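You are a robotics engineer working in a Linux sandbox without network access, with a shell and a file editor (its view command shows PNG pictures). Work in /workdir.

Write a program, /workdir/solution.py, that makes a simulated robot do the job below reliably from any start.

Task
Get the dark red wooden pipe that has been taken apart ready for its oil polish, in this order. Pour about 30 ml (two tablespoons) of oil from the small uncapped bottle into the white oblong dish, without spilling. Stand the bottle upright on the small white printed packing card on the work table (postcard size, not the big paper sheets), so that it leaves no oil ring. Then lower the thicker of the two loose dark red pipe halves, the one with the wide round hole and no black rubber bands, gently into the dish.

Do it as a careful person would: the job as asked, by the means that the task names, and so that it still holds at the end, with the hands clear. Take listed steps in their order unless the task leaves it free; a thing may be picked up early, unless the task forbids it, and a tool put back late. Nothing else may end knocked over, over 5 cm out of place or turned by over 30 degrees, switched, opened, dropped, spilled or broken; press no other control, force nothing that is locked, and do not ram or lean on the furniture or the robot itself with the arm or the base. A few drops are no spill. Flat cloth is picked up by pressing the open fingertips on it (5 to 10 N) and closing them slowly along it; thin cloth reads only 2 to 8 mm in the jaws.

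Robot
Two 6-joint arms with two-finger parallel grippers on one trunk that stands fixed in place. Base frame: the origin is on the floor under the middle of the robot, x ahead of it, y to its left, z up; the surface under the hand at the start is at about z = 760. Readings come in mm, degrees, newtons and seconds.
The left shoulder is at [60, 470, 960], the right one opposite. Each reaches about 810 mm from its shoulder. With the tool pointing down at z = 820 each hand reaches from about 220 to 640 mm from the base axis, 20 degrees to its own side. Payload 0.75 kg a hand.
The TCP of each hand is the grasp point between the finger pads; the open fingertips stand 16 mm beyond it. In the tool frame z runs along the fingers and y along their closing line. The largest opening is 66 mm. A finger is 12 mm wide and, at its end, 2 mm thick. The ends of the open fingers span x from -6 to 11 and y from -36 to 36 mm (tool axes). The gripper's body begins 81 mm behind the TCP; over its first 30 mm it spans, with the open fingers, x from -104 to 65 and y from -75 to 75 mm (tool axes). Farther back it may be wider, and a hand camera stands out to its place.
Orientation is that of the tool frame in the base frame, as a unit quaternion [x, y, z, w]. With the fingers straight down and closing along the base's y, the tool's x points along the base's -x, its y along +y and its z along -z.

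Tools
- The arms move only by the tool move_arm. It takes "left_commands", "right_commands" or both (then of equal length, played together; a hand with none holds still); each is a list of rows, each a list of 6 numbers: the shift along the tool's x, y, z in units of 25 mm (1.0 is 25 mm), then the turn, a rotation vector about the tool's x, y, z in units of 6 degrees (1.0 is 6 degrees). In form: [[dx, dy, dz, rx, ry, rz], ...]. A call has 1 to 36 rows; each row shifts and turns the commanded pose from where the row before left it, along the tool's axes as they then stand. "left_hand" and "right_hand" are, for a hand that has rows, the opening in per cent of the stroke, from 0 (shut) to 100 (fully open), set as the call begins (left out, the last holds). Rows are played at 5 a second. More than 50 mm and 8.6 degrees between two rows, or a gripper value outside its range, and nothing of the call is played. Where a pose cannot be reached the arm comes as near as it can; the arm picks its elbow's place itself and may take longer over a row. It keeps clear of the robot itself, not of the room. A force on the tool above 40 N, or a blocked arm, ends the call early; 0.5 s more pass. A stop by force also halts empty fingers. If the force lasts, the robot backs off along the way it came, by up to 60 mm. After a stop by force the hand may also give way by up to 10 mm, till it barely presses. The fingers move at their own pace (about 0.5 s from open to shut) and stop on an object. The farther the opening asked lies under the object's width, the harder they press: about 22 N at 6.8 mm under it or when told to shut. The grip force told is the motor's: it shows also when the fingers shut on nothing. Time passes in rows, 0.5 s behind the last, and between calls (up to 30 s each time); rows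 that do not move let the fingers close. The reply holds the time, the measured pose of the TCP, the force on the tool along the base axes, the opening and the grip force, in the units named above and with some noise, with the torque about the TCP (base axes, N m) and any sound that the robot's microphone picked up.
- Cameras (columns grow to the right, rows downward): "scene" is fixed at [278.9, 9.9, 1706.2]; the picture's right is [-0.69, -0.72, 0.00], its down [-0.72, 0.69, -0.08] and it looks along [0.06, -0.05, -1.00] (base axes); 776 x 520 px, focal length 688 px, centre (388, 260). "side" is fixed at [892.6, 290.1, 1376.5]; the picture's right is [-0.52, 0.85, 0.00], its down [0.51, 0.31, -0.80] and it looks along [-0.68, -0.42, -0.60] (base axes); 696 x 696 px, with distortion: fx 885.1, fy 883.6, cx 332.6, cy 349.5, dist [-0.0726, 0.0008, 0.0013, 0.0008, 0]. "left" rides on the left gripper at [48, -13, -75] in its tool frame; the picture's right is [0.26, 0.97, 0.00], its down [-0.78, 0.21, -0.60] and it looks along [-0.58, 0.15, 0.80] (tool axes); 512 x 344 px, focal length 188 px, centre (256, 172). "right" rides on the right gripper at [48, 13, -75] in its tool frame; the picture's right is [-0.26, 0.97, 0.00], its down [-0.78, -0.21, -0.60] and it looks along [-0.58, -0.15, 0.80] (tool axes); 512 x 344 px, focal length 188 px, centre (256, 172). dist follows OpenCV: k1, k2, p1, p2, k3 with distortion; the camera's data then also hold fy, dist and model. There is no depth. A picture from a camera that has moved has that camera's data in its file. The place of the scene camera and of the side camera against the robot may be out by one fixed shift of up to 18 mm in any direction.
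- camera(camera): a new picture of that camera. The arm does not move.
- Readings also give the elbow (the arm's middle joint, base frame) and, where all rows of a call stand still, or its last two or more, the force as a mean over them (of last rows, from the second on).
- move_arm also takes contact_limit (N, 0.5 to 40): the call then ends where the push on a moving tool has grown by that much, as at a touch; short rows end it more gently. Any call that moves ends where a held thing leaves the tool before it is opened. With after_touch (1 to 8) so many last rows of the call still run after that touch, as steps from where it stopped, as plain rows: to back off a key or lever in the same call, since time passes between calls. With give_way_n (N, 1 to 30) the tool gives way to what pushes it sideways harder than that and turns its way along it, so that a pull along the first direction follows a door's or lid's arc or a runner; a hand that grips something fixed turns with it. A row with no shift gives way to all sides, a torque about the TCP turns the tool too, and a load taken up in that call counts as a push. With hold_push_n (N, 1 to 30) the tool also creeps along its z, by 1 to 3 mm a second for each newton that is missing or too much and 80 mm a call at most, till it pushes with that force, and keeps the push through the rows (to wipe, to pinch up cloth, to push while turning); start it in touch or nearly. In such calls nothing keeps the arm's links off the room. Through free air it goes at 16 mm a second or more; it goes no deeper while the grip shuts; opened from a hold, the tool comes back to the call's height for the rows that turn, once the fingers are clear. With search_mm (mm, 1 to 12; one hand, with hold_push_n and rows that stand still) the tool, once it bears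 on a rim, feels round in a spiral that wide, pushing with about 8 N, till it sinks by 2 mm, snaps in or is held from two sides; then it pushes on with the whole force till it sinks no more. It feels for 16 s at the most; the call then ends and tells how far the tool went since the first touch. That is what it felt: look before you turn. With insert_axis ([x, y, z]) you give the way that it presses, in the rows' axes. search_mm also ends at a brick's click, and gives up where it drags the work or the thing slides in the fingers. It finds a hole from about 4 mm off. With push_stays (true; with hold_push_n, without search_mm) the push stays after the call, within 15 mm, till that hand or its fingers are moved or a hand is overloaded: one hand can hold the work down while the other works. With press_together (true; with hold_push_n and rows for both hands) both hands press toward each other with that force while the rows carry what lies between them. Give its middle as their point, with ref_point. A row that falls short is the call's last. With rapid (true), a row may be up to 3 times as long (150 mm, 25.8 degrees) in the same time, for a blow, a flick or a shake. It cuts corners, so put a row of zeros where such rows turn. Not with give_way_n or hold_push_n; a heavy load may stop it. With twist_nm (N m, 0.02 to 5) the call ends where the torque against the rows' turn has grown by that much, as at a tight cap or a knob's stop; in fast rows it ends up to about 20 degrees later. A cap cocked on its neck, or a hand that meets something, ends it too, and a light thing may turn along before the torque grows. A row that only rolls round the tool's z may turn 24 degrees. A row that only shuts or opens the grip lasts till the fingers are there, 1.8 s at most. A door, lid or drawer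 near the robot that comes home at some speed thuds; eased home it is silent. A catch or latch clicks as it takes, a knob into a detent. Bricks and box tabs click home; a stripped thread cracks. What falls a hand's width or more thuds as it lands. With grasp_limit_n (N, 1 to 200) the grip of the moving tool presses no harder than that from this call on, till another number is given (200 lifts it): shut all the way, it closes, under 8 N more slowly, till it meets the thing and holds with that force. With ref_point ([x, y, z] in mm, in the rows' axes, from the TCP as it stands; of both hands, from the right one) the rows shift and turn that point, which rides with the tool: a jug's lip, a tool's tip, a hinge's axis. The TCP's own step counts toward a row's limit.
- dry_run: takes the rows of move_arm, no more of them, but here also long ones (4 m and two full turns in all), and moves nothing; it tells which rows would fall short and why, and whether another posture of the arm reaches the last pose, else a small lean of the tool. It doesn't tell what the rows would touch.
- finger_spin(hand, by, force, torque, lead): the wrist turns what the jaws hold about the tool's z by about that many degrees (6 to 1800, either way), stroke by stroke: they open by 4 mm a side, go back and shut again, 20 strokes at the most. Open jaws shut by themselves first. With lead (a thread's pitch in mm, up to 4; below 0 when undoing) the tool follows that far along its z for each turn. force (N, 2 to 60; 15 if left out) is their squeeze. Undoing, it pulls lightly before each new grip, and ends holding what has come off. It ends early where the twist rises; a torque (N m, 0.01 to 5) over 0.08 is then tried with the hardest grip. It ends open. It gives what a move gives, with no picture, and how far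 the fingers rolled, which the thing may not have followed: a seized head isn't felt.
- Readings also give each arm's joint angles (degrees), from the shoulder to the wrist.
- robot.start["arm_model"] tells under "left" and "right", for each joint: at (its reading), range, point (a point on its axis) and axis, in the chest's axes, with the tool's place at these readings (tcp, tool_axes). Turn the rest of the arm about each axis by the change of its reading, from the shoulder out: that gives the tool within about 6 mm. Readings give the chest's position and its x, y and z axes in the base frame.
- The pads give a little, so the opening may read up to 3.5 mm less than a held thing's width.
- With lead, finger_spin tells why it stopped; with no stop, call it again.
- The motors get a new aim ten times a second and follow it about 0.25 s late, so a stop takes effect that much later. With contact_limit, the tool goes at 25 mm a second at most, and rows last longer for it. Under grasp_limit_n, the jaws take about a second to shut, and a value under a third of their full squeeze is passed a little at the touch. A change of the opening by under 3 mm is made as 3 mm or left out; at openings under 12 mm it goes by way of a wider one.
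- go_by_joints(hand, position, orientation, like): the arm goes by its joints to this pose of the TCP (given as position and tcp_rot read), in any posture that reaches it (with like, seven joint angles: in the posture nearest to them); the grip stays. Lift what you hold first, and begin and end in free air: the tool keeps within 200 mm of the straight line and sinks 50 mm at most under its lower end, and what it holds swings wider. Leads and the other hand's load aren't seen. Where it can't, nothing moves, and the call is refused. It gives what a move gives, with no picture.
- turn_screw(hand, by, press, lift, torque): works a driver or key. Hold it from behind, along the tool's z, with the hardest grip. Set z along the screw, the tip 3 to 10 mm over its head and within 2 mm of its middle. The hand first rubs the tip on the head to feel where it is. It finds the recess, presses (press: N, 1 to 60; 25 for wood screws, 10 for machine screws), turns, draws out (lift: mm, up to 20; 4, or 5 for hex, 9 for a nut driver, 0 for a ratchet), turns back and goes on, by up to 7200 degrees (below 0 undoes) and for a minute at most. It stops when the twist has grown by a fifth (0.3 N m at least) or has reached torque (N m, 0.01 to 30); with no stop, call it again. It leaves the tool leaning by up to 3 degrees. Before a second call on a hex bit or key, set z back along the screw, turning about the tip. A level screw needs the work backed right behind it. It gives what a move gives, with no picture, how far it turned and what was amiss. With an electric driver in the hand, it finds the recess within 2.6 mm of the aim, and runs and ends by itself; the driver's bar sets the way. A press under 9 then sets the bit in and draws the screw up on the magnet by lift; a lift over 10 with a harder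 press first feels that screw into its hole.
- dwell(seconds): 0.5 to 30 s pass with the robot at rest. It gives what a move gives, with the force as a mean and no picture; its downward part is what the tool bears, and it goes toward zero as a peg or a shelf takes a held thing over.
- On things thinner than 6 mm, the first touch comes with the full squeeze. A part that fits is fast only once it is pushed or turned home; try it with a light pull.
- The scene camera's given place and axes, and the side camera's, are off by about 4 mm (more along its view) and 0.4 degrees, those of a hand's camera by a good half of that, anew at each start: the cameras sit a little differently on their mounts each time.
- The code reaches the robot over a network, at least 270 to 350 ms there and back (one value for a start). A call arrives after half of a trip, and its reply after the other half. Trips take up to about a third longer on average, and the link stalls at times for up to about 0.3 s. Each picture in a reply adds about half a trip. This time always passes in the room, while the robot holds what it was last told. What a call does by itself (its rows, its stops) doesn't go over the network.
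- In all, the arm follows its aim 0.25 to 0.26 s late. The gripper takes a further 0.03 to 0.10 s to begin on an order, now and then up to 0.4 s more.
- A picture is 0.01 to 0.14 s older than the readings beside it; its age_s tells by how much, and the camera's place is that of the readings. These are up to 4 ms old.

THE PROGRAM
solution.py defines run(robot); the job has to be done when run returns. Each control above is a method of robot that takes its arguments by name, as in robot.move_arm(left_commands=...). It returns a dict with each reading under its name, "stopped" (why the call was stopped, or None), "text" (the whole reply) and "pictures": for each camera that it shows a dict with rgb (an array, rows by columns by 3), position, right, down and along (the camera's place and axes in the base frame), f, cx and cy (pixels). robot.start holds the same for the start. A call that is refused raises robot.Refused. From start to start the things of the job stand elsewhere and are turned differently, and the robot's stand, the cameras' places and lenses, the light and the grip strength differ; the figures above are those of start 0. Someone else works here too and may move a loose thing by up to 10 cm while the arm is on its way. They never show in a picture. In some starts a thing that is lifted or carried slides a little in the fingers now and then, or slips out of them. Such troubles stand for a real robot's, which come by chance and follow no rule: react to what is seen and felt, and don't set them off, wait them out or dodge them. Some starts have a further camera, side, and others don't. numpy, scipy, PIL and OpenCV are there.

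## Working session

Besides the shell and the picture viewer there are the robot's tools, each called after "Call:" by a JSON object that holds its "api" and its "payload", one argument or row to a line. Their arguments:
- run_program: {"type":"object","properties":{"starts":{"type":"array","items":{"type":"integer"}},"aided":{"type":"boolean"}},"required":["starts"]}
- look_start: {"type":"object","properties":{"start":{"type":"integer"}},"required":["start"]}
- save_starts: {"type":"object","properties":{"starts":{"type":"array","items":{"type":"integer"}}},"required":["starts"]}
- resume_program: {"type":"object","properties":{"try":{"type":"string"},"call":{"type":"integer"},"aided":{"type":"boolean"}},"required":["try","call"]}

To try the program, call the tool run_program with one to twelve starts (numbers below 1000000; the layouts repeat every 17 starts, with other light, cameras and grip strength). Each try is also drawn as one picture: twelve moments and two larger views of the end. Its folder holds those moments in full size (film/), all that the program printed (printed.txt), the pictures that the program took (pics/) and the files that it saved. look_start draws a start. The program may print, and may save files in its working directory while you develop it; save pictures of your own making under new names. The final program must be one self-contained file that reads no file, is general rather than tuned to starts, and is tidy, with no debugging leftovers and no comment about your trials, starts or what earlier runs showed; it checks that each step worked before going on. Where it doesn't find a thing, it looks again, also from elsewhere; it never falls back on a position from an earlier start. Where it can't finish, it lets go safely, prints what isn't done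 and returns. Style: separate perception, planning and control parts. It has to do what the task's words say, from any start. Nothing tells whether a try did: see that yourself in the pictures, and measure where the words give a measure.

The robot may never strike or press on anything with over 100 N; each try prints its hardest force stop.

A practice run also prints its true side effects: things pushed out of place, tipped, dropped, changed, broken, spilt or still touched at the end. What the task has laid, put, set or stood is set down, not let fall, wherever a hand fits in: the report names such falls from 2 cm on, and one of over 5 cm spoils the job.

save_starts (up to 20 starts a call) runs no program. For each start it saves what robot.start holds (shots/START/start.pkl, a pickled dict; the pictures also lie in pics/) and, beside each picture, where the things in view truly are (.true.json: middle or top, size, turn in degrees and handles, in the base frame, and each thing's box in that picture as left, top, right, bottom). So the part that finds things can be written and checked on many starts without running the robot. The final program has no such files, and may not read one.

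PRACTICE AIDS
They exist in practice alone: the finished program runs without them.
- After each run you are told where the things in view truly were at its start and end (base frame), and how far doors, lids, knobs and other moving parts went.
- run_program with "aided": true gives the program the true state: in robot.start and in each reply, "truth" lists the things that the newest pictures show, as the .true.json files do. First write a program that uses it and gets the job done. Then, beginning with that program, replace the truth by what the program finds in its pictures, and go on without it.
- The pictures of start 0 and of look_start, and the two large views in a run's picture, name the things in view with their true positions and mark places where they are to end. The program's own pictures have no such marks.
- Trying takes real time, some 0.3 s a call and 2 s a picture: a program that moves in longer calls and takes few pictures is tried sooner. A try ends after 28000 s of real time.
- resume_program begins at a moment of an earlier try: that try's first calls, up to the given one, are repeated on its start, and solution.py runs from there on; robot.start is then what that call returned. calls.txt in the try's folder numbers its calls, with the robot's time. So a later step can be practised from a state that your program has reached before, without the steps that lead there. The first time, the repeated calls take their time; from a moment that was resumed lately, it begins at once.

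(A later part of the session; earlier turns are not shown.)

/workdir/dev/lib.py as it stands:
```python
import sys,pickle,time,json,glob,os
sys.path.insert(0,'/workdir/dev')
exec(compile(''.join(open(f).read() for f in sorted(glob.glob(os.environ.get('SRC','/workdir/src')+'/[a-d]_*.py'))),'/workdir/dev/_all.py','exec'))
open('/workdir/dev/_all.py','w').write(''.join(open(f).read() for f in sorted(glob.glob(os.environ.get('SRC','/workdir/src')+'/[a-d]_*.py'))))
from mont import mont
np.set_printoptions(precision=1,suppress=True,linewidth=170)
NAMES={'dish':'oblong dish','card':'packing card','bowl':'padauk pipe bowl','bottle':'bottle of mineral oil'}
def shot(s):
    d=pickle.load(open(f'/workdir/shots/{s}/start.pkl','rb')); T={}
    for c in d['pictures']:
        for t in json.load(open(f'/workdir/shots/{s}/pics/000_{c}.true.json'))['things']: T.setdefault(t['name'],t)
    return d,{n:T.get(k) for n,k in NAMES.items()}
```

```bash
cd /workdir && cat src/d_control.py | head -520
```

```text
# ======================================================================================
# Control
# ======================================================================================

WIDTHS = {"bottle": (39.0, 50.0), "bowl": (20.0, 38.0)}      # what the jaws may read on each thing
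NECK_WIDTH = 14.0                          # the least that they read on the bottle's neck
BRISK, CAREFUL, SLOW = 32.0, 14.0, 4.0     # mm a row
SLIDE_LIMITS = {"bottle": 15.0, "bowl": 13.0}
DEEPEST_FEEL = 40.0                        # how far under the expected height a load is felt down to
BEARING_PUSH = 15.0                        # N: more than the joints' friction shows on the way down
STEADY_STREAM = 10.0                       # ml to keep above the lip while pouring
AFTERFLOW = 0.4                            # the share of these that runs out while the bottle is righted
ATTEMPTS = 8


class Arms:
    """Plays paths as rows, and makes up for the joints' errors, sag and friction."""

    def __init__(self, robot, world):
        self.robot, self.world, self.chains = robot, world, world.chains
        self.command = {hand: self.chains[hand].read(world.reading) for hand in HANDS}
        self.lead = {hand: np.zeros(6) for hand in HANDS}      # of the command over the reading that it aims at

    def _aim(self, hand):
        return self.command[hand] - self.lead[hand]

    @staticmethod
    def _friction(q, way):
        """How far each joint rests behind its command, after moving this way; most when the shoulder lifts."""
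        forward = np.array([0, 0.6, 0.4, 0, 0, 0]) * DEG
        back = np.array([0, 0.9 * DEG + 0.019 * q[1], 0.3 * DEG, 0, 0, 0])
        return np.where(way > 0, forward, -back)

    def _call(self, hand, commands, **options):
        """Plays one row for each of these joint commands, and tells whether the arm could take them all."""
        poses = [self.chains[hand].pose(q) for q in [self.command[hand], *commands]]
        steps = [before.inverse() @ after for before, after in zip(poses, poses[1:])]
        rows = np.round([[*step.p / 25, *rotvec(step.R) / (6 * DEG)] for step in steps], 6).tolist()
        reply = self.world.reading = self.robot.move_arm(**{hand + "_commands": rows}, **options)
        complete = not reply["stopped"] and "out of reach" not in reply["text"]
        if reply["stopped"]:
            self.lead[hand] = np.zeros(6)
        self.command[hand] = commands[-1] if complete else self.chains[hand].read(reply) + self.lead[hand]
        self._feel_load(hand)
        if reply["stopped"]:
            raise Setback(f"the {hand} arm was stopped: {reply['stopped']}")
        return complete

    def _feel_load(self, hand):
        """Tells from the jaws' opening whether their load has gone, or is a bottle now caught by its neck."""
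        load = self.world.load(hand)
        if not load or self.holds(hand, load):
            return
        if load != "bottle" or self.world.opening(hand) < NECK_WIDTH:
            self.world.forget(load)
            raise Setback(f"the {load} slipped out of the fingers")
        grip_z = self.world.in_hand(load).inverse().p[2]
        if grip_z < SHOULDER_Z - 10:
            self.world.sink(load, (SHOULDER_Z + RING_Z) / 2 - grip_z)
            raise Setback("the bottle slid down to its neck")

    def _play(self, hand, aims, pace, rows_a_call=36):
        chain, commands = self.chains[hand], [self.command[hand]]
        for aim in aims:
            way = aim - (commands[-1] - self.lead[hand])
            self.lead[hand] = np.where(np.abs(way) > 0.2 * DEG, self._friction(aim, way), self.lead[hand])
            q, goal = commands[-1], aim + self.lead[hand]
            span = chain.pose(q).to(chain.pose(goal))
            turning = max(np.linalg.norm(span[3:]), np.abs(goal - q).max()) / DEG
            commands += list(np.linspace(q, goal, int(max(np.linalg.norm(span[:3]), 5 * turning) / pace) + 2)[1:])
        commands = commands[1:] + commands[-1:]
        self.world.stir(hand, 0.2 if len(commands) > 6 else 0.7)
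        return all(self._call(hand, commands[i:i + rows_a_call]) for i in range(0, len(commands), rows_a_call))

    def follow(self, hand, way, pace, rows_a_call=36):
        """Goes through these true joint angles; where the arm falls short, it goes on from there."""
        for _ in range(4):
            if self._play(hand, [q - self.world.joint_errors(hand) for q in way], pace, rows_a_call):
                return
            way = way[np.linalg.norm(way - self.world.joints(hand), axis=1).argmin():]
        raise Setback(f"the {hand} arm cannot follow its path")

    def nudge(self, hand, tool, pace=CAREFUL):
        """Moves the command on by what the tool lacks of this nearby pose."""
        step = self.chains[hand].step(self.world.joints(hand), self.world.tool(hand).to(tool), 30.0)
        self._play(hand, [self._aim(hand) + step], pace)

    def roll(self, hand, hinge, angle):
        """Turns the tool this far about the hinge by its last joint alone, which keeps the arm from jerking."""
        axis = self.chains[hand].links(self.world.joints(hand))[2][Chain.WRIST_ROLL]
        self._play(hand, [self._aim(hand) + [0, 0, 0, 0, 0, angle / (hinge @ axis)]], CAREFUL)

    def settle(self, hand, tool, within):
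        for _ in range(5):
            error = self.world.tool(hand).to(tool)
            if np.linalg.norm(error[:3]) < within and np.linalg.norm(error[3:]) < within * DEG:
                return
            self.nudge(hand, tool)

    def grip(self, hand, opening):
        self._call(hand, [self.command[hand]] * 5, **{hand + "_hand": 100 * opening / FULL_OPENING})

    def holds(self, hand, name):
        return WIDTHS[name][0] < self.world.opening(hand) < WIDTHS[name][1]

    def push(self, hand):
        return self.world.reading[hand + "_contact_force"][2]

    def wait(self, seconds):
        self.world.reading = self.robot.dwell(seconds=float(seconds))


class Job:
    """The steps of the job, each with its checks."""

    def __init__(self, robot):
        self.robot = robot
        self.world = World(robot.start, {hand: Chain(robot.start, hand) for hand in HANDS})
        self.planner = Planner(self.world)
        self.arms = Arms(robot, self.world)
        self.pictures = {camera: Picture(camera, robot.start["pictures"][camera]) for camera in HANDS + ("scene",)}
        self.floor = None
        self.taken_from = {}
        self.doubted = {}          # of each thing, the place at which it was last missed
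        self.balked = set()        # the things that have once come to bear too high
        self.load_in_sight = False
        self.source = None         # where the oil lands, in the dish's frame
        self.oil = 0.0
        self.tipped = False
        self.pouring_tilt = FIRST_TILT
        self.undone = ["pour the oil", "stand the bottle on the card", "lower the pipe bowl into the dish"]

    # ---- moving

    def go(self, hand, tool):
        """Goes by a free way; with the bottle in short calls, so that it is not dragged far if it slides down."""
        way, load = self.planner.route(hand, self.planner.reach(hand, tool)), self.world.load(hand)
        self.arms.follow(hand, way, CAREFUL if load else BRISK, 3 if load == "bottle" else 36)

    def glide(self, hand, tool):
        way = self.planner.line(hand, tool)
        if way is None:
            raise Setback(f"the {hand} arm cannot go straight on")
        self.arms.follow(hand, way, CAREFUL)

    def back_off(self, hand):
        """Draws a low, empty hand straight away from whatever is between its fingers."""
        tool = self.world.tool(hand)
        if tool.p[2] < self.world.table + 140:
            for goal in (backed_off(tool, STANDOFF), backed_off(tool, STANDOFF / 2), tool.shifted(STANDOFF * UP)):
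                if self.planner.line(hand, goal):
                    return self.glide(hand, goal)

    def rest(self, hand):
        goal = self.planner.rest(hand)
        if np.linalg.norm(self.world.tool(hand).p - goal.p) > 50:
            if not self.world.load(hand):
                self.back_off(hand)
            self.go(hand, goal)

    # ---- looking

    def picture(self, camera):
        self.pictures[camera] = Picture(camera, self.robot.camera(camera=camera)["pictures"][camera])
        return self.pictures[camera]

    def look(self, camera):
        """Takes a picture, and gives the verdicts on the camera's own load and on the things that stand about."""
        picture, load = self.picture(camera), camera in HANDS and self.world.load(camera)
        verdicts = {load: self.world.follow(picture, load)} if load else {}
        return {**verdicts, **self.world.observe(picture, list(self.world.floors))}

    def witness(self, hand, name):
        """The verdict of the free hand, which goes to look at the thing if need be, and comes back."""
        def judge():
            return self.world.observe(self.picture(hand), list(self.world.floors), learn=False)[name]

        if judge():
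            return True
        before, view = self.world.tool(hand), self.planner.witness(hand, name, self.pictures[hand])
        if view is None:
            return None
        self.go(hand, view)
        verdict = judge()
        self.go(hand, before)
        return verdict

    def confirm(self, name, hand):
        """Checks that the thing a hand has come to is still in its place, and has it sought anew if that is in doubt.

        The scene camera judges best. Where a doubt has come to nothing before, any camera may
        clear the thing, and it may also stay hidden.
        """
        place = self.world.pose(name).p
        wary = np.linalg.norm(place - self.doubted.get(name, 0)) > 5
        verdicts = {self.look("scene")[name]}
        if not (wary and False in verdicts):
            verdicts.add(self.look(hand)[name])
            if True not in verdicts:
                verdicts.add(self.witness(OTHER[hand], name))
        if True not in verdicts and (wary or False in verdicts):
            self.doubted[name] = place
            self.world.forget(name)
            raise Setback(f"the {name} is not seen where it was")

    def viewpoints(self):
        """Pictures to search: from above, then with the arms out of the way, then from the free hands."""
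        yield self.picture("scene")
        for hand in sorted(HANDS, key=lambda hand: bool(self.world.load(hand))):
            if np.linalg.norm(self.world.tool(hand).p - self.planner.rest(hand).p) > 50:
                self.rest(hand)
                yield self.picture("scene")
        for hand in HANDS:
            if not self.world.load(hand):
                for tool in self.planner.search_views(hand):
                    self.go(hand, tool)
                    yield self.picture(hand)
                self.rest(hand)

    def locate(self, name):
        """Finds a thing whose place is unknown or has changed."""
        self.world.forget(name)
        if not any(self.world.discover(picture, name) for picture in self.viewpoints()):
            raise Failure(f"the {name} is nowhere to be seen standing on the table")

    def refresh(self):
        """Checks all things from above, and finds those that are missing or were moved."""
        picture = self.picture("scene")
        verdicts = self.world.observe(picture, list(self.world.floors))
        for name in SHAPES:
            if name not in self.world.held and verdicts.get(name, False) is False:
                self.locate(name)

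    def survey(self):
        """Finds the things, and learns each arm's errors from views of them."""
        for hand in HANDS:
            self.rest(hand)
        self.refresh()
        for hand in HANDS:
            shoulder = self.world.chains[hand].shoulder
            near = min(HULLS, key=lambda name: np.linalg.norm(self.world.pose(name).p - shoulder))
            target, good = np.mean([self.world.pose(name).p for name in ("dish", "card", near, near)], 0), 0
            for tool in self.planner.views(hand, target):
                self.go(hand, tool)
                good += sum(map(bool, self.look(hand).values())) >= 2
                if good == 2:
                    break
            self.rest(hand)
            if not good:
                raise Setback(f"the {hand} hand's camera does not show the things where they should be")
        self.refresh()
        self.floor = DishFloor(self.world, self.pictures["scene"])
        self.floor.note_dry(self.pictures["scene"])

    # ---- taking and setting down

    def pick(self, name, grip):
        world, hand = self.world, grip.hand
        self.rest(OTHER[hand])
        if abs(world.opening(hand) - FULL_OPENING) > 3:
            self.arms.grip(hand, FULL_OPENING)
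        self.go(hand, backed_off(world.pose(name) @ grip.tool, STANDOFF))
        for distance in (STANDOFF / 2, 12, None):
            self.confirm(name, hand)
            if distance:
                self.glide(hand, backed_off(world.pose(name) @ grip.tool, distance))
            if distance == STANDOFF / 2 and grip.opening < FULL_OPENING:
                self.arms.grip(hand, grip.opening)
        self.arms.settle(hand, world.pose(name) @ grip.tool, 2.0)
        self.taken_from[name] = world.pose(name)
        self.arms.grip(hand, 0)
        if not self.arms.holds(hand, name):
            self.arms.grip(hand, grip.opening)
            world.forget(name)
            raise Setback(f"the fingers did not close on the {name}")
        world.take(name, hand, world.tool(hand))
        self.load_in_sight = self.look(hand)[name]
        lifted = world.tool(hand).shifted(CARRY_HEIGHT * UP)
        self.glide(hand, lifted)
        self.arms.settle(hand, lifted, 6.0)
        self.check_hold(name)

    def sits_well(self, name):
        """Whether a held thing still lies in the fingers much as it was taken."""
        before, self.load_in_sight = self.load_in_sight, self.look(self.world.held[name][0])[name]
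        return self.world.slid(name) < SLIDE_LIMITS[name] and (self.load_in_sight or not before)

    def put_back(self, name):
        """Sets a held thing down where it was taken, at once if it is still there; an oily bottle goes on the card."""
        on_card = name == "bottle" and self.tipped and self.world.knows("card")
        place = self.planner.bottle_place() if on_card else self.taken_from[name]
        aside = (self.world.pose(name).p - place.p) * [1, 1, 0]
        if np.linalg.norm(aside) < 14:
            place = place.shifted(aside)
        else:
            self.go(self.world.held[name][0], self.planner.holding(name, place, CARRY_HEIGHT))
        self.set_down(name, place)

    def check_hold(self, name):
        if not self.sits_well(name):
            self.put_back(name)
            raise Setback(f"the {name} slid in the fingers")

    def set_down(self, name, place):
        """Lowers the held thing in short steps till it bears on what is under it, and lets go."""
        world, hand = self.world, self.world.held[name][0]
        if self.look(hand)[name] and world.pose(name).p[2] > place.p[2] + 20:
            self.arms.nudge(hand, self.planner.holding(name, place, 18))
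        in_sight = self.look(hand)[name]
        stalls, height = 0, world.pose(name).p[2] - place.p[2]
        while stalls < (2 if height < 5 else 5) and self.arms.push(hand) < BEARING_PUSH and height > -DEEPEST_FEEL:
            self.arms.nudge(hand, self.planner.holding(name, place, height - np.clip(height - 7, 2.5, 8)), SLOW)
            before, height = height, world.pose(name).p[2] - place.p[2]
            stalls = stalls + 1 if before - height < 0.8 else 0
        if height <= -DEEPEST_FEEL or (in_sight and height > 12 and name not in self.balked):
            self.balked.add(name)
            self.glide(hand, self.planner.holding(name, place, CARRY_HEIGHT))
            raise Setback(f"the {name} does not come to stand at the height it should")
        world.release(name, place.p[2] - world.table)
        self.arms.grip(hand, FULL_OPENING if name == "bottle" else BOWL_OPENING)
        self.rest(hand)

    # ---- the steps

    def take_bottle(self, floor=None):
        if "bottle" not in self.world.held:
            self.refresh()
            self.pick("bottle", self.planner.bottle_grip(floor))
        return self.world.held["bottle"][0]

    def gauge(self, cameras):
        """The least and the most oil that the dish may hold; a Setback if the dish is gone."""
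        pictures = [self.picture(camera) for camera in cameras]
        verdicts = (self.world.observe(picture, ["dish"], learn=False)["dish"] for picture in pictures)
        if next((verdict for verdict in verdicts if verdict is not None), True) is False:
            self.world.forget("dish")
            raise Setback("the dish is no longer where it was")
        return self.floor.oil(pictures, self.source)

    def dose(self, hand, pour, cameras):
        """Tilts on step by step so that the stream never dies down, as a trickle may creep along the bottle."""
        puddle, _ = self.gauge(cameras)
        if not self.tipped:
            for camera in cameras:
                self.floor.note_dry(self.pictures[camera])
            self.tipped, puddle = True, 0.0
        stream, before, poured, pending = Stream(self.world, puddle), self.oil, 0.0, 0.0
        while self.oil < OIL_WANTED - 1:
            wanted = min(STEADY_STREAM, OIL_WANTED + 3 - before - poured)
            step = np.clip((wanted - pending) / OIL_PER_TILT, 0, 2 * DEG)
            self.pouring_tilt += step
            if self.pouring_tilt > LAST_TILT:
                raise Failure(f"the bottle gave only about {self.oil:.0f} ml")
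            if poured < 0.5:
                self.arms.nudge(hand, self.planner.pouring(pour, self.pouring_tilt))
            else:
                self.arms.roll(hand, unit(np.cross(UP, self.world.pose("bottle").R[:, 2])), step)
            stream.update(*self.gauge(cameras))
            poured, pending = stream.amounts()
            self.oil = before + poured + AFTERFLOW * pending

    def tilt_through(self, hand, pour, tilts, pace):
        self.arms.follow(hand, [self.planner.reach(hand, self.planner.pouring(pour, tilt)) for tilt in tilts], pace)

    def pour_oil(self):
        world, planner, hand = self.world, self.planner, self.take_bottle(self.floor)
        plan = planner.pour(self.floor, self.pictures, self.source if self.tipped else None)
        if plan is None:
            self.put_back("bottle")
            raise Setback(f"the {hand} hand cannot pour into the dish")
        (pour, view), watcher = plan, OTHER[hand]
        self.source, cameras = pour.spot, ["scene"]
        if view is not None:
            self.go(watcher, view)
            cameras.append(watcher)
            self.look(watcher)
        self.gauge(cameras)
        self.go(hand, planner.pouring(pour, 0))
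        self.check_hold("bottle")
        self.confirm("dish", hand)
        self.pouring_tilt = max(FIRST_TILT, self.pouring_tilt - 5 * DEG)
        try:
            self.tilt_through(hand, pour, np.linspace(0, FIRST_TILT, 6)[1:], CAREFUL)
            self.look(hand)
            self.arms.settle(hand, planner.pouring(pour, FIRST_TILT), 4.0)
            self.dose(hand, pour, cameras)
        finally:
            if "bottle" in world.held:
                higher = pour._replace(height=pour.height + 10)
                self.tilt_through(hand, higher, np.linspace(FIRST_TILT, 0, 4), 2 * CAREFUL)
                self.arms.wait(2)
                self.look(hand)
                self.rest(watcher)
                self.go(hand, planner.holding("bottle", planner.bottle_place(), CARRY_HEIGHT))
        _, most = self.gauge(["scene"])
        if most < 0.73 * OIL_WANTED:
            self.oil = most
            raise Setback("there is too little oil in the dish")
        print(f"The dish holds about {self.oil:.0f} ml of oil.")

    def bottle_on_card(self):
        return self.world.within("bottle", "card", np.subtract(CARD_HALF, BOTTLE_RADIUS))

    def stand_bottle(self):
        if "bottle" not in self.world.held and self.bottle_on_card():
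            return
        hand = self.take_bottle()
        self.go(hand, self.planner.holding("bottle", self.planner.bottle_place(), CARRY_HEIGHT))
        self.confirm("card", hand)
        self.set_down("bottle", self.planner.bottle_place())
        self.refresh()
        if not self.bottle_on_card():
            raise Setback("the bottle does not stand wholly on the card")

    def lower_bowl(self):
        world = self.world
        if "bowl" not in world.held:
            self.refresh()
            self.pick("bowl", self.planner.bowl_grip(self.floor))
        hand = world.held["bowl"][0]
        choice = self.planner.bowl_place(Grip(hand, world.in_hand("bowl").inverse(), BOWL_OPENING), self.floor)
        if choice is None:
            raise Failure("there is no room for the pipe bowl in the dish")
        self.go(hand, self.planner.holding("bowl", world.pose("dish") @ choice[1], CARRY_HEIGHT))
        self.confirm("dish", hand)
        self.set_down("bowl", world.pose("dish") @ choice[1])
        self.refresh()
        if not world.within("bowl", "dish", DISH_FLOOR_HALF):
            raise Setback("the pipe bowl is not in the dish")

    def attempt(self, step):
        for number in range(1, ATTEMPTS + 1):
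            try:
                if number > 1:
                    self.recover()
                return step()
            except Setback as setback:
                if number == ATTEMPTS:
                    raise
                print(f"Trying again, as {setback}.")

    def recover(self):
        """Puts back what is badly held, clears the empty hands away and brings the picture of the table up to date."""
        for name, (hand, _) in list(self.world.held.items()):
            if not self.arms.holds(hand, name):
                self.put_back(name)
        for hand in HANDS:
            if not self.world.load(hand):
                if self.world.opening(hand) < BOWL_OPENING - 5:
                    self.arms.grip(hand, BOWL_OPENING)
                self.rest(hand)
        self.refresh()

    def do(self):
        self.attempt(self.survey)
        for step in (self.pour_oil, self.stand_bottle, self.lower_bowl):
            self.attempt(step)
            self.undone.pop(0)
        if not self.bottle_on_card():
            self.undone.append("stand the bottle on the card again")
            self.attempt(self.stand_bottle)

    def leave_safely(self):
        """Puts back what a hand still holds, and clears the hands away."""
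        for name in list(self.world.held):
            self.put_back(name)
        for hand in HANDS:
            self.rest(hand)


def run(robot):
    job = Job(robot)
    try:
        job.do()
        print("The job is done.")
    except (Failure, robot.Refused) as failure:
        print(f"Stopped, as {failure}. Not done: {'; '.join(job.undone)}.")
        try:
            job.leave_safely()
        except (Failure, robot.Refused) as trouble:
            print(f"The hands could not be cleared away, as {trouble}.")
```

```bash
cd /workdir/dev && cat level2.py; echo ------; cat level.py; ls /workdir/runs/040_start402 /workdir/runs/040_start402/pics | head -40
```

```text
"""replays runs and stores, for each picture of the upright held bottle, the eye in the bottle's frame"""
from replay import *
instrument(open('/dev/null','w')); old=World.follow
for run in sys.argv[1:]:
    L=[]
    def follow(s,p,name):
        r=old(s,p,name)
        if name=='bottle' and s.pose(name).R[2,2]>.998: e=s.pose(name).inverse()@s.eye(p); L.append((p.n,(e.p,e.R),True))
        return r
    World.follow=follow
    f=Fake(run); j=Job(f)
    try: j.attempt(j.survey); j.attempt(j.pour_oil); j.attempt(j.stand_bottle)
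    except End: pass
    L.append((L[0][0],L[0][1],False)); L.append((L[-2][0],L[-2][1],False))
    pickle.dump(L,open(glob.glob(f'/workdir/runs/{run}*')[0]+'/levels.pkl','wb')); print(run,[l[0] for l in L],flush=True)
------
"""unrolled wall of the held bottle before and after the pour"""
from lib import *
ims={}
for d in sorted(sum((glob.glob(f'/workdir/runs/{r}*') for r in sys.argv[1:]),[])):
    if not os.path.exists(d+'/levels.pkl'): continue
    st,rec=pickle.load(open(d+'/log.pkl','rb')); L=pickle.load(open(d+'/levels.pkl','rb')); best=[]
    def view(l):
        m,k,r=rec[l[0]-1]; data=r['pictures'][k['camera']]; p=Picture(k['camera'],data); eye=Pose(*l[1])
        def grid(a,h): a=bearing(eye.p)+a; return p.project(eye,np.stack(np.broadcast_arrays(21.4*np.cos(a)[None],21.4*np.sin(a)[None],h[:,None]),-1)).astype(np.float32)
        a=np.linspace(-1.2,1.2,25); y=np.nan_to_num(p.sample('yellowness',grid(a,np.arange(24,29.)))).mean(0)>.6
        return y.sum(),(np.clip(np.median(a[y]),-.8,.8) if y.any() else 0),data,grid,eye
    own=view([l for l in L if not l[2]][0])[0]<5
    pair=[l for l in L if l[2]==own]
    for l in (pair[0],pair[-1]):
        _,mid,data,grid,eye=view(l)
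        im=cv2.remap(np.ascontiguousarray(data['rgb'][:,:,::-1]),grid(mid+np.linspace(-.6,.6,130),np.arange(72,15,-.125)),None,cv2.INTER_CUBIC)
        im=np.ascontiguousarray(np.clip(im*1.2,0,255).astype(np.uint8))
        for z in range(20,70,5): y=int((72-z)*8); cv2.line(im,(20,y),(130,y),(255,0,0)) if z%10==0 else cv2.line(im,(55,y),(75,y),(255,0,0)); cv2.putText(im,str(z),(1,y+4),0,.4,(255,0,0))
        ims[d.split('start')[1]+f' e{eye.p[2]:.0f} #{l[0]}']=im
mont(list(ims.values()),min(14,len(ims)),'/workdir/viz/a.png',None,list(ims))
/workdir/runs/040_start402:
calls.txt
dbg.txt
film
film.png
log.pkl
pics
printed.txt
solution.py

/workdir/runs/040_start402/pics:
000_left.json
000_left.png
000_right.json
000_right.png
000_scene.json
000_scene.png
000_side.json
000_side.png
004_scene.json
004_scene.png
005_scene.json
005_scene.png
006_scene.json
006_scene.png
007_scene.json
007_scene.png
008_scene.json
008_scene.png
011_left.json
011_left.png
013_left.json
013_left.png
017_right.json
017_right.png
020_right.json
020_right.png
022_scene.json
022_scene.png
023_scene.json
```

```bash
cd /workdir && cat src/a_base.py src/c_planning.py
```

```text
"""Oil a wooden pipe: pour 30 ml into the dish, stand the bottle on the card, lay the pipe bowl in the dish.

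The file has three parts. Perception fits the known shapes of the things to the pictures, and with
them the errors of the arms' joint readings. Planning picks grips, spots and paths that keep clear
of everything. Control moves the arms, and checks each step before it goes on.
Lengths are in mm, angles in radians, places in the robot's base frame.
"""
import copy
import itertools
from collections import namedtuple
from functools import lru_cache

import cv2
import numpy as np
from scipy import ndimage
from scipy.spatial import cKDTree
from scipy.spatial.transform import Rotation

DEG = np.pi / 180
UP = np.array([0.0, 0.0, 1.0])
HANDS = ("left", "right")
OTHER = dict(zip(HANDS, HANDS[::-1]))

OIL_WANTED = 30.0          # ml
OIL_PER_TILT = 4.8 / DEG   # ml that rise above the lip of the nearly level bottle as it tilts on
PUDDLE_DEPTH = 2.5         # the depth to which the oil spreads on a flat floor
TABLE_Z = 760.0
FULL_OPENING = 66.0

DISH_HALF = (112.0, 55.0)
DISH_RIM_HALF = (110.2, 52.4)
DISH_FLOOR_HALF = (100.0, 43.0)
DISH_FLOOR_Z, DISH_RIM_Z, DISH_CONTENTS_Z = 4.0, 16.0, 28.0
CARD_HALF, CARD_Z = (63.5, 38.0), 1.8
BOTTLE_RADIUS, BOTTLE_HEIGHT, SHOULDER_Z = 23.0, 123.0, 90.0
WALL_RADIUS, OIL_RADIUS, OIL_BOTTOM_Z = 22.3, 20.8, 3.0
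RING_RADIUS, RING_THICKNESS, RING_Z = 11.6, 3.2, 108.0
BOWL_HALF = (22.2, 12.7)   # a wedge, tall at its -x end, where the hole is
BOWL_TALL, BOWL_LOW = 34.7, 22.6
BOWL_PINS = (-14.0, 20.0)  # how far its brass pins reach to either side
HOLE_X, HOLE_RADIUS = -7.6, 7.3


class Failure(Exception):
    """A step that cannot be done."""


class Setback(Failure):
    """A step that did not work, and may be tried again."""


def unit(v):
    v = np.asarray(v, float)
    return v / np.maximum(np.linalg.norm(v, axis=-1, keepdims=True), 1e-12)


def turn(rotvec):
    return cv2.Rodrigues(np.asarray(rotvec, float))[0]


def yawed(angle):
    return turn(UP * angle)


def rotvec(matrix):
    return Rotation.from_matrix(matrix).as_rotvec()


def bearing(v):
    return np.arctan2(v[1], v[0])


class Pose(namedtuple("Pose", "p R")):
    """A place and an orientation; the columns of R are the frame's axes."""

    def apply(self, points):
        return np.asarray(points, float) @ self.R.T + self.p

    def inverse(self):
        return Pose(-self.R.T @ self.p, self.R.T)

    def __matmul__(self, other):
        return Pose(self.apply(other.p), self.R @ other.R)

    def shifted(self, by):
        return Pose(self.p + by, self.R)

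    def to(self, goal):
        """The shift and the rotation vector that lead to the goal."""
        return np.concatenate([goal.p - self.p, rotvec(goal.R @ self.R.T)])


def small_move(six):
    return Pose(np.asarray(six[:3], float), turn(six[3:]))


def read_pose(reading, hand):
    return Pose(np.array(reading[hand + "_position"], float),
                Rotation.from_quat(reading[hand + "_tcp_rot"]).as_matrix())


def slab(*sections):
    """The corners of a convex body, from its cross-sections (z, least x, most x, least y, most y)."""
    return np.array([[x, y, z] for z, x0, x1, y0, y1 in sections for x in (x0, x1) for y in (y0, y1)], float)


def block(xs, ys, zs):
    return slab((zs[0], *xs, *ys), (zs[1], *xs, *ys))


PLATFORM = block((-300, 187), (-700, 700), (780, 852))
PALM = [block((-30, 28), (-75, 75), (-135, -81)), block((-125, -30), (-26, 26), (-155, -92)),
        block((28, 65), (-25, 25), (-97, -73)), block((-35, 35), (-35, 35), (-220, -135))]


def fingers(opening):
    y = opening / 2
    tip, middle, root = (17, -7, 10, y, y + 4), (-35, -20, 20, y, y + 22), (-81, -32, 32, y, y + 34)
    return [body * [1, side, 1] for body in (slab(tip, middle), slab(middle, root)) for side in (-1, 1)]


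class Chain:
    """The kinematics of one arm: waist, shoulder, elbow, forearm roll, wrist pitch and wrist roll."""

    ELBOW, FOREARM_ROLL, WRIST_PITCH, WRIST_ROLL = 2, 3, 4, 5
    TIGHTEST_FOLD = 163 * DEG      # of the elbow, with the hand still clear of the upper arm
    LEVER = np.array([1.0, 1.0, 1.0, 120.0, 120.0, 120.0])

    def __init__(self, start, hand):
        model = start["arm_model"][hand]
        chest = Pose(np.array(start["chest position"], float), np.array(start["chest axes"], float).T)
        limits = np.radians(model["range"])
        self.hand = hand
        self.moving = np.flatnonzero(limits[:, 1] > limits[:, 0])
        self.limits = limits[self.moving] + [5 * DEG, -5 * DEG]
        self.limits[self.ELBOW, 1] = self.TIGHTEST_FOLD
        self.zero = np.radians(model["at"])[self.moving]
        self.points = chest.apply(np.array(model["point"])[self.moving])
        self.axes = unit(np.array(model["axis"])[self.moving] @ chest.R.T)
        self.tool = Pose(chest.apply(model["tcp"]),
                         Rotation.from_matrix(chest.R @ np.array(model["tool_axes"]).T).as_matrix())
        self.shoulder = self.points[1]

    def read(self, reading):
        return np.radians(reading[self.hand + "_joint angles"])[self.moving]

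    def links(self, q):
        """The tool's pose, and a point and the direction of each joint's axis."""
        pose, points, axes = Pose(np.zeros(3), np.eye(3)), [], []
        for point, axis, angle in zip(self.points, self.axes, q - self.zero):
            points.append(pose.apply(point))
            axes.append(pose.R @ axis)
            step = turn(axis * angle)
            pose = pose @ Pose(point - step @ point, step)
        return pose @ self.tool, np.array(points), np.array(axes)

    def pose(self, q):
        return self.links(q)[0]

    def limbs(self, q):
        """The upper arm and the forearm as convex bodies."""
        _, points, axes = self.links(q)
        frames = [(points[1], points[2], 55), (points[2], points[4], 40)]
        return [Pose(a, np.column_stack([axes[2], np.cross(unit(b - a), axes[2]), unit(b - a)])).apply(
            block((-half, half), (-half, half), (-25, np.linalg.norm(b - a) + 25))) for a, b, half in frames]

    def step(self, q, error, roll_damping):
        """The change of the joints that makes good a small error of the tool's pose."""
        pose, points, axes = self.links(q)
        slopes = np.vstack([np.cross(axes, pose.p - points).T, axes.T]) * self.LEVER[:, None]
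        damping = np.full(6, 4.0)
        damping[self.FOREARM_ROLL] = roll_damping
        return np.linalg.solve(slopes.T @ slopes + np.diag(damping ** 2), slopes.T @ (error * self.LEVER))

    def solve(self, goal, q=None):
        """The joints near q that reach the goal, if possible without rolling the forearm; None if out of reach."""
        if q is None:
            swing = bearing(goal.apply(-100 * UP) - self.shoulder) - bearing(self.points[4] - self.shoulder)
            q = np.array([self.zero[0] + swing * np.sign(self.axes[0, 2]), 25 * DEG, 100 * DEG, 0, 0, 0])
        for roll_damping in (1e6, 4.0):
            for _ in range(20):
                error = self.pose(q).to(goal)
                step = self.step(q, error, roll_damping)
                if np.abs(step).max() < 2e-4:
                    break
                q = np.clip(q + step * min(1, 0.7 / np.abs(step).max()), *self.limits.T)
            if np.linalg.norm(error[:3]) < 0.6 and np.linalg.norm(error[3:]) < 1.5 * DEG:
                return q
        return None


# ======================================================================================
# Planning
# ======================================================================================

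Grip = namedtuple("Grip", "hand tool opening")          # the tool's pose in the thing's frame
Pour = namedtuple("Pour", "spot side pitch height")     # the spot is in the dish's frame

BOTTLE_GRIP_Z, BOWL_GRIP = 52.0, np.array([-11.5, 0.0, 24.0])
BOWL_OPENING = 47.0
FINGER_MIDDLE = np.array([2.5, 0.0, 0.0])
STANDOFF = 100.0           # how far before a grip the straight approach begins
CARRY_HEIGHT = 50.0        # of a load's underside over the table
POUR_FOOT_HEIGHT = 60.0    # of the bottle's foot over the table, while it is over the dish
FIRST_TILT, LAST_TILT = 70 * DEG, 100 * DEG
POUR_TILTS = (85 * DEG, LAST_TILT, FIRST_TILT, 40 * DEG, 0)    # the tilts to keep room for, the usual one first


@lru_cache(maxsize=None)
def gripper_points(opening):
    """Points strewn over the gripper, in the tool's frame."""
    points = []
    for corners in fingers(opening) + PALM:
        counts = [int(np.linalg.norm(corners[k] - corners[0]) / 22) + 2 for k in (4, 2, 1)]
        grid = np.stack(np.meshgrid(*[np.linspace(0, 1, count) for count in counts])).reshape(3, -1)
        points.append(np.column_stack([ndimage.map_coordinates(corners[:, k].reshape(2, 2, 2), grid, order=1)
                                       for k in range(3)]))
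    return np.vstack(points)


def block_distance(points, corners):
    """From each point to an upright block."""
    low, high = corners.min(0), corners.max(0)
    beyond = np.maximum(low - points, points - high)
    return np.linalg.norm(np.maximum(beyond, 0), axis=1) + np.minimum(beyond.max(1), 0)


def pointing(heading, pitch, roll):
    """The tool's orientation, with its fingers pitched down from the level heading."""
    return yawed(heading) @ turn([0, np.pi / 2 + pitch, 0]) @ yawed(roll)


def cost_of(option):
    return option[0]


def stretch(q):
    """By how many degrees the elbow is straighter than is good: a stretched arm feels its own friction as a push."""
    return max(0, 50 - q[Chain.ELBOW] / DEG)


def backed_off(tool, distance):
    return tool.shifted(distance * (0.2 * UP - tool.R[:, 2]))


class Planner:
    """Chooses poses and paths, as true joint angles, for the world as it is known."""

    SOLIDS = {"dish": DISH_BLOCK,
              "bowl": block((-BOWL_HALF[0], BOWL_HALF[0]), BOWL_PINS, (0, BOWL_TALL))}

    def __init__(self, world):
        self.world = world
        self.chains = world.chains

    def arm_points(self, hand, q, opening=None):
        """Points on the arm, and how far the arm reaches round each."""
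        tool, joints, _ = self.chains[hand].links(q)
        gripper = tool.apply(gripper_points(round(opening or self.world.opening(hand))))
        limbs = np.vstack([np.linspace(joints[2], joints[4], 8), np.linspace(joints[1], joints[2], 8)[3:]])
        return np.vstack([gripper, limbs]), np.concatenate([np.zeros(len(gripper)), np.full(len(limbs), 50.0)])

    def clearance(self, hand, q, ignore=(), opening=None):
        """The least gap between the arm with its load and everything else; "load" and things may be ignored."""
        world, load = self.world, self.world.load(hand)
        points, radii = self.arm_points(hand, q, opening)
        if load and "load" not in ignore:
            carried = (self.chains[hand].pose(q) @ world.in_hand(load)).apply(HULLS[load])
            points, radii = np.vstack([points, carried]), np.concatenate([radii, np.zeros(len(carried))])
        gaps = [points[:, 2] - world.table, block_distance(points, PLATFORM)]
        for name in set(world.floors) - set(ignore) - {"card"}:
            local = world.pose(name).inverse().apply(points)
            if name == "bottle":
                local[:, 0], local[:, 1] = np.hypot(local[:, 0], local[:, 1]), 0
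            gaps.append(block_distance(local, self.SOLIDS.get(name, BOTTLE_CORNERS)))
        if "arm" not in ignore:
            gaps.append(self.arm_gaps(points, OTHER[hand], world.joints(OTHER[hand])))
        return (np.min(gaps, 0) - radii).min()

    def arm_gaps(self, points, hand, q):
        others, radii = self.arm_points(hand, q)
        distances, nearest = cKDTree(others).query(points)
        return distances - radii[nearest] - 15

    def in_plane(self, hand, rider, target, pitch, roll):
        """The tool's pose in the arm's own upright plane that brings a point of the tool's frame to the target."""
        offset = pointing(0, pitch, roll) @ rider
        reach = target - self.chains[hand].shoulder
        heading = bearing(reach) - np.arcsin(np.clip(offset[1] / np.hypot(*reach[:2]), -1, 1))
        return Pose(target - yawed(heading) @ offset, pointing(heading, pitch, roll))

    def route(self, hand, goal):
        """Joint angles to pass through on the way to the goal, over things if they are in the way.

        An end that lies close to something is left with a widening gap, if that can be done.
        """
        chain, start = self.chains[hand], self.world.joints(hand)
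        ends = [(chain.pose(q).p, self.clearance(hand, q) - 3) for q in (start, goal)]
        lifts = [[[]] + [[raised] for raised in (chain.solve(chain.pose(q).shifted(h * UP), q) for h in (40, 100, 170))
                         if raised is not None] for q in (start, goal)]

        def is_clear(q, widening):
            needed = min(gap + widening * np.linalg.norm(chain.pose(q).p - place) for place, gap in ends)
            return self.clearance(hand, q) >= min(20, needed)

        for widening, (i, j) in itertools.product((0.25, 0), sorted(np.ndindex(*map(len, lifts)), key=sum)):
            way = [start] + lifts[0][i] + lifts[1][j] + [goal]
            if all(is_clear(q, widening) for a, b in zip(way, way[1:])
                   for q in np.linspace(a, b, int(np.abs(b - a).max() / (4 * DEG)) + 2)[1:]):
                return way[1:]
        raise Setback(f"there is no free way for the {hand} arm")

    def line(self, hand, tool):
        """Joint angles that lead the tool straight to this pose; None if the arm cannot go all the way."""
        now, way = self.world.tool(hand), [self.world.joints(hand)]
        span = now.to(tool)
        for share in np.linspace(0, 1, int(np.linalg.norm(span[:3]) / 25) + 2)[1:]:
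            way.append(self.chains[hand].solve(Pose(now.p + share * span[:3], turn(share * span[3:]) @ now.R), way[-1]))
            if way[-1] is None:
                return None
        return way[1:]

    def reach(self, hand, tool):
        q = self.chains[hand].solve(tool)
        if q is None:
            raise Setback(f"the {hand} arm cannot reach far enough")
        return q

    def gap_at(self, hand, tools, **options):
        """The least clearance at these poses of the tool; far below zero if one is out of reach."""
        least = np.inf
        for tool in tools:
            q = self.chains[hand].solve(tool)
            if q is None:
                return -1e3
            least = min(least, self.clearance(hand, q, **options))
        return least

    def rest(self, hand):
        """The tool's pose out of the way of the work and of the scene camera."""
        place = np.array([340.0, 0.85 * self.chains[hand].shoulder[1], self.world.table + 300])
        if self.world.load(hand) == "bottle":
            return self.bottle_at(place + [60, 0, -190])
        return self.in_plane(hand, np.zeros(3), place, 90 * DEG, 0)

    def view(self, hand, target, distance, pitch, roll):
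        """The tool's pose that shows the target to the hand's camera, clear of the fingers."""
        return self.in_plane(hand, self.world.mounts[hand].apply(distance * unit([0, -0.42, 1])), target, pitch, roll)

    def views(self, hand, target):
        """Some different views of the target, with a wide berth round the arm."""
        for pitch, roll in ((85, 30), (60, -30), (70, 0), (50, 25)):
            for distance in (310, 370, 430):
                tool = self.view(hand, target, distance, pitch * DEG, roll * DEG)
                if self.gap_at(hand, [tool]) > 55:
                    yield tool
                    break

    def search_views(self, hand):
        """Views from high up that together cover the work area."""
        side = np.sign(self.chains[hand].shoulder[1])
        for (x, y), pitch in itertools.product(((420, 60), (370, 220), (480, -110)), (80, 62)):
            tool = self.view(hand, np.array([x, side * y, self.world.table]), 380, pitch * DEG, 0)
            if self.gap_at(hand, [tool]) > 90:
                yield tool

    def nearest_hands(self, place):
        return sorted(HANDS, key=lambda hand: np.linalg.norm(place - self.chains[hand].shoulder))

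    def approach_gap(self, name, grip):
        tool = self.world.pose(name) @ grip.tool
        return self.gap_at(grip.hand, [backed_off(tool, d) for d in (0, STANDOFF / 2, STANDOFF)],
                           ignore=(name, "arm"), opening=grip.opening)

    def bottle_grips(self):
        """For each hand a grip round the bottle's middle, as level as its surroundings allow, with its cost."""
        bottle = self.world.pose("bottle")
        for rank, hand in enumerate(self.nearest_hands(bottle.p)):
            options = []
            for pitch, swing in itertools.product((30, 36, 44, 52, 60), (0, -12, 12, -24, 24, -36, 36)):
                tool = bottle.inverse() @ self.in_plane(hand, -3 * UP, bottle.p + BOTTLE_GRIP_Z * UP, pitch * DEG, 0)
                grip = Grip(hand, Pose(np.zeros(3), yawed(swing * DEG)) @ tool, FULL_OPENING)
                cost = pitch + 0.3 * abs(swing) + 30 * rank
                if all(cost < other for other, _ in options):
                    gap = self.approach_gap("bottle", grip)
                    options += [(cost + 2 * max(0, 20 - gap), grip)] if gap > 4 else []
            yield from sorted(options, key=cost_of)[:1]

    def bottle_grip(self, floor=None):
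        """The best grip with which the bottle can reach the card, and can pour on the dish's floor if that is given."""
        for _, grip in sorted(self.bottle_grips(), key=cost_of):
            ahead = Planner(copy.deepcopy(self.world))
            ahead.world.take("bottle", grip.hand, self.world.pose("bottle") @ grip.tool)
            reaches_card = self.chains[grip.hand].solve(ahead.holding("bottle", ahead.bottle_place(), 0)) is not None
            if reaches_card and (floor is None or any(ahead.pours(floor))):
                return grip
        raise Failure("neither hand can take the bottle to where it must go")

    def bottle_at(self, target, rider=0.0, tilt=0.0, side=0, pitch=None):
        """The tool's pose that brings a point on the held bottle's axis to the target, tilted by the wrist's roll."""
        bottle = self.world.in_hand("bottle")
        axis = bottle.R[:, 2]
        level = np.arcsin(-axis[2])
        pitch = level if pitch is None else level + (pitch - level) * min(1, tilt / FIRST_TILT)
        swing = np.arccos(np.clip((np.cos(tilt) + np.sin(pitch) * axis[2]) / (np.cos(level) * np.cos(pitch)), -1, 1))
        return self.in_plane(self.world.held["bottle"][0], bottle.apply(rider * UP), target, pitch,
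                             side * swing - bearing(-axis))

    def holding(self, name, place, height):
        """The tool's pose with the held thing this high over the place."""
        return place.shifted(height * UP) @ self.world.in_hand(name).inverse()

    def bottle_place(self):
        """The held bottle's pose on the middle of the card."""
        return self.bottle_at(self.world.pose("card").p + CARD_Z * UP) @ self.world.in_hand("bottle")

    def pouring(self, pour, tilt):
        """The tool's pose with the bottle's mouth over the spot, and its foot clear of the dish."""
        foot_below_mouth = BOTTLE_HEIGHT * np.cos(tilt) + BOTTLE_RADIUS * np.sin(tilt)
        mouth = self.world.pose("dish").apply(pour.spot)
        mouth[2] = self.world.table + max(pour.height, POUR_FOOT_HEIGHT + foot_below_mouth)
        return self.bottle_at(mouth, BOTTLE_HEIGHT, tilt, pour.side, pour.pitch)

    def spots(self, floor, hand):
        """Places to pour on: bare floor well inside the dish, then one nearer to its middle."""
        inside = (DISH_FLOOR_HALF - np.abs(floor.cells[..., :2])).min(-1)
        merit = np.minimum(floor.room + 10, inside) - 0.04 * np.linalg.norm(
            self.world.pose("dish").apply(floor.cells) - self.chains[hand].shoulder, axis=-1)
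        ranked = floor.cells.reshape(-1, 3)[np.argsort(-merit.ravel())[:1500]]
        nearer = ranked[(np.abs(ranked[:, 0]) < abs(ranked[0, 0]) - 40) & (floor.lookup(floor.room, ranked) > 14)]
        return [ranked[0], *nearer[:1]]

    def pours(self, floor, spot=None):
        """Ways to pour, on the given spot or on any good one, each as low as it can be, with their costs."""
        hand = self.world.held["bottle"][0]
        places = self.spots(floor, hand) if spot is None else [spot]
        for (rank, place), side, pitch in itertools.product(enumerate(places), (-1, 1), (28, 18, 8)):
            for height in range(88, 135, 9):
                pour = Pour(place, side, pitch * DEG, height)
                if self.gap_at(hand, (self.pouring(pour, tilt) for tilt in POUR_TILTS), ignore=("arm",)) > 14:
                    q = self.reach(hand, self.pouring(pour, POUR_TILTS[0]))
                    yield height + 20 * rank + 2 * max(0, 10 - abs(q[Chain.WRIST_PITCH]) / DEG) + 2 * stretch(q), pour
                    break

    def pour(self, floor, pictures, spot=None):
        """The pour that the cameras see best, with the view for the free hand; None if there is none."""
        options = []
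        for cost, pour in sorted(self.pours(floor, spot), key=cost_of)[:5]:
            share, view = self.watch(OTHER[self.world.held["bottle"][0]], floor, pour, pictures)
            options.append((cost - 60 * share, (pour, view)))
        return min(options, key=cost_of)[1] if options else None

    def side_views(self, hand, name, postures):
        """Views of a thing (distance, tool, joints) that keep clear of the other arm in each of these postures."""
        for distance, pitch, roll in itertools.product((250, 320, 390), (28, 40, 55, 70), (-45, 0, 45)):
            tool = self.view(hand, self.world.pose(name).p, distance, pitch * DEG, roll * DEG)
            q = self.chains[hand].solve(tool)
            if q is not None and self.clearance(hand, q, ignore=("arm",)) > 45:
                points = self.arm_points(hand, q)[0]
                if all(self.arm_gaps(points, OTHER[hand], posture).min() > 45 for posture in postures):
                    yield distance, tool, q

    def watch(self, hand, floor, pour, pictures):
        """How much of the floor round the spot can be seen during a pour, and the free hand's view that helps most."""
        world, pourer, scene = self.world, OTHER[hand], pictures["scene"]
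        postures = [self.reach(pourer, self.pouring(pour, tilt)) for tilt in POUR_TILTS]
        screens = world.bodies(pourer, postures[0])
        weights = (floor.room > 0) / (1 + (np.linalg.norm(floor.cells - pour.spot, axis=-1) / 40) ** 2)
        covered = floor.in_view(scene, world.eye(scene), screens)
        options = [(np.average(covered, weights=weights), None)]
        for distance, tool, q in self.side_views(hand, "dish", postures + [world.joints(pourer)]):
            own = floor.in_view(pictures[hand], tool @ world.mounts[hand],
                                screens + [tool.apply(finger) for finger in fingers(FULL_OPENING)])
            left = covered & floor.in_view(scene, world.eye(scene), world.bodies(hand, q))
            options.append((np.average((own | left) + 0.3 * own * 250 / distance, weights=weights), tool))
        return max(options, key=lambda option: option[0])

    def witness(self, hand, name, lens):
        """A view for the free hand, steep if it can be, that shows most of a thing that the other arm is over."""
        world, options = self.world, []
        pose, posture = world.pose(name), world.joints(OTHER[hand])
        outline = pose.apply(np.vstack([edge.points for edge in SHAPES[name](500 * UP)]))
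        for distance, tool, _ in self.side_views(hand, name, [posture]):
            eye = tool @ world.mounts[hand]
            screens = world.bodies(OTHER[hand], posture) + [tool.apply(f) for f in fingers(world.opening(hand))]
            seen = lens.sample(lens.shadow(eye, screens), lens.project(eye, outline)) < 0.5
            options.append((seen.mean() + 2 * min(unit(eye.p - pose.p)[2], 0.7) - distance / 1000, tool))
        return max(options, key=lambda option: option[0])[1] if options else None

    def bowl_places(self, floor):
        """Poses for the bowl in the dish's frame with room for the fingers, the roomiest first."""
        base = [self.SOLIDS["bowl"][:4] * scale for scale in (1, 0.5, (0, 1, 0), (1, 0, 0))]
        fingertips = [BOWL_GRIP + [x, side * (BOWL_OPENING / 2 + 3), 0] for x in (-12, 12) for side in (-1, 1)]
        outline = np.vstack(base + fingertips)
        spots, places = floor.cells[floor.room > 12], []
        for yaw in np.arange(24) * 15 * DEG:
            room = floor.lookup(floor.room, spots[:, None] + outline @ yawed(yaw).T).min(1)
            ease = room + 0.02 * floor.lookup(floor.room, spots)
            places += [(room[i], Pose(spots[i], yawed(yaw))) for i in np.argsort(-ease)[:1] if room[i] > 0]
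        return sorted(places, key=lambda place: -place[0])

    def bowl_place(self, grip, floor):
        """The best pose in the dish's frame for a bowl held like this, with its merit; None if there is none."""
        dish, best = self.world.pose("dish"), None
        for room, place in self.bowl_places(floor):
            if best and room < best[0]:
                break
            tool = dish @ place @ grip.tool
            above = tool.shifted(1.3 * CARRY_HEIGHT * UP)
            gap = self.gap_at(grip.hand, [above, backed_off(tool, STANDOFF / 2), tool.shifted(20 * UP)],
                              ignore=("dish", "bowl", "load", "arm"), opening=grip.opening)
            if gap > 8:
                merit = room - max(0, 25 - gap) - 0.5 * stretch(self.reach(grip.hand, above))
                best = (merit, place) if best is None or merit > best[0] else best
        return best

    def bowl_grip(self, floor):
        """A grip across the bowl's tall end, leaning as little as the reach to the dish allows."""
        for hand in self.nearest_hands(self.world.pose("bowl").p):
            options = []
            for lean, flip in itertools.product((0, -12, 12, -24, 24), (0, np.pi)):
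                tool = Pose(BOWL_GRIP, pointing(0, (90 + lean) * DEG, flip)) @ Pose(-FINGER_MIDDLE, np.eye(3))
                grip = Grip(hand, tool, BOWL_OPENING)
                gap = self.approach_gap("bowl", grip)
                place = self.bowl_place(grip, floor) if gap > -8 else None
                if place:
                    wrist = self.reach(hand, self.world.pose("bowl") @ grip.tool)[Chain.WRIST_ROLL]
                    options.append((place[0] + min(gap, 5) - 0.2 * abs(lean) - abs(wrist), grip))
            if options:
                return max(options, key=lambda option: option[0])[1]
        raise Failure("there is no way to take the pipe bowl to the dish")
```

```bash
cd /workdir/dev && time (for r in 401 402 403 404 405 406 407 408 409 410 411 412; do echo 040_start$r; done | xargs -P 4 -n 1 python3 level2.py 2>&1 | tail -30); python3 level.py 040_start40[1-6]; cp /workdir/viz/a.png /workdir/viz/lvA.png; python3 level.py 040_start40[7-9] 040_start41; cp /workdir/viz/a.png /workdir/viz/lvB.png; grep -h "holds about" /workdir/runs/040_*/printed.txt
```

```text
The dish holds about 31 ml of oil.
040_start404 [31, 33, 46, 48, 101, 114, 115, 117, 31, 117]
The dish holds about 30 ml of oil.
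040_start403 [31, 33, 48, 50, 100, 114, 115, 117, 31, 117]
The dish holds about 30 ml of oil.
040_start401 [32, 34, 44, 46, 100, 110, 111, 113, 32, 113]
Trying again, as the dish is no longer where it was.
The dish holds about 31 ml of oil.
040_start402 [31, 33, 48, 50, 59, 78, 80, 127, 138, 139, 141, 31, 141]
The dish holds about 31 ml of oil.
040_start405 [31, 33, 44, 46, 93, 104, 105, 107, 31, 107]
The dish holds about 31 ml of oil.
040_start406 [31, 33, 46, 48, 101, 112, 113, 115, 31, 115]
The dish holds about 30 ml of oil.
040_start407 [32, 34, 47, 49, 97, 108, 109, 111, 32, 111]
The dish holds about 31 ml of oil.
Trying again, as the card is not seen where it was.
040_start408 [31, 33, 45, 47, 100, 116, 117, 119, 31, 119]
The dish holds about 31 ml of oil.
040_start409 [31, 33, 45, 47, 100, 111, 112, 114, 31, 114]
The dish holds about 30 ml of oil.
040_start410 [31, 33, 45, 47, 92, 104, 105, 107, 31, 107]
The dish holds about 30 ml of oil.
040_start411 [31, 33, 48, 50, 97, 111, 112, 114, 31, 114]
The dish holds about 31 ml of oil.
040_start412 [31, 33, 48, 50, 97, 111, 112, 114, 31, 114]
The dish holds about 30 ml of oil.
The dish holds about 31 ml of oil.
The dish holds about 30 ml of oil.
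The dish holds about 31 ml of oil.
The dish holds about 31 ml of oil.
The dish holds about 31 ml of oil.
The dish holds about 30 ml of oil.
The dish holds about 31 ml of oil.
The dish holds about 31 ml of oil.
The dish holds about 30 ml of oil.
The dish holds about 30 ml of oil.
The dish holds about 31 ml of oil.
real	5m9.567s
user	9m54.706s
sys	0m8.685s
```

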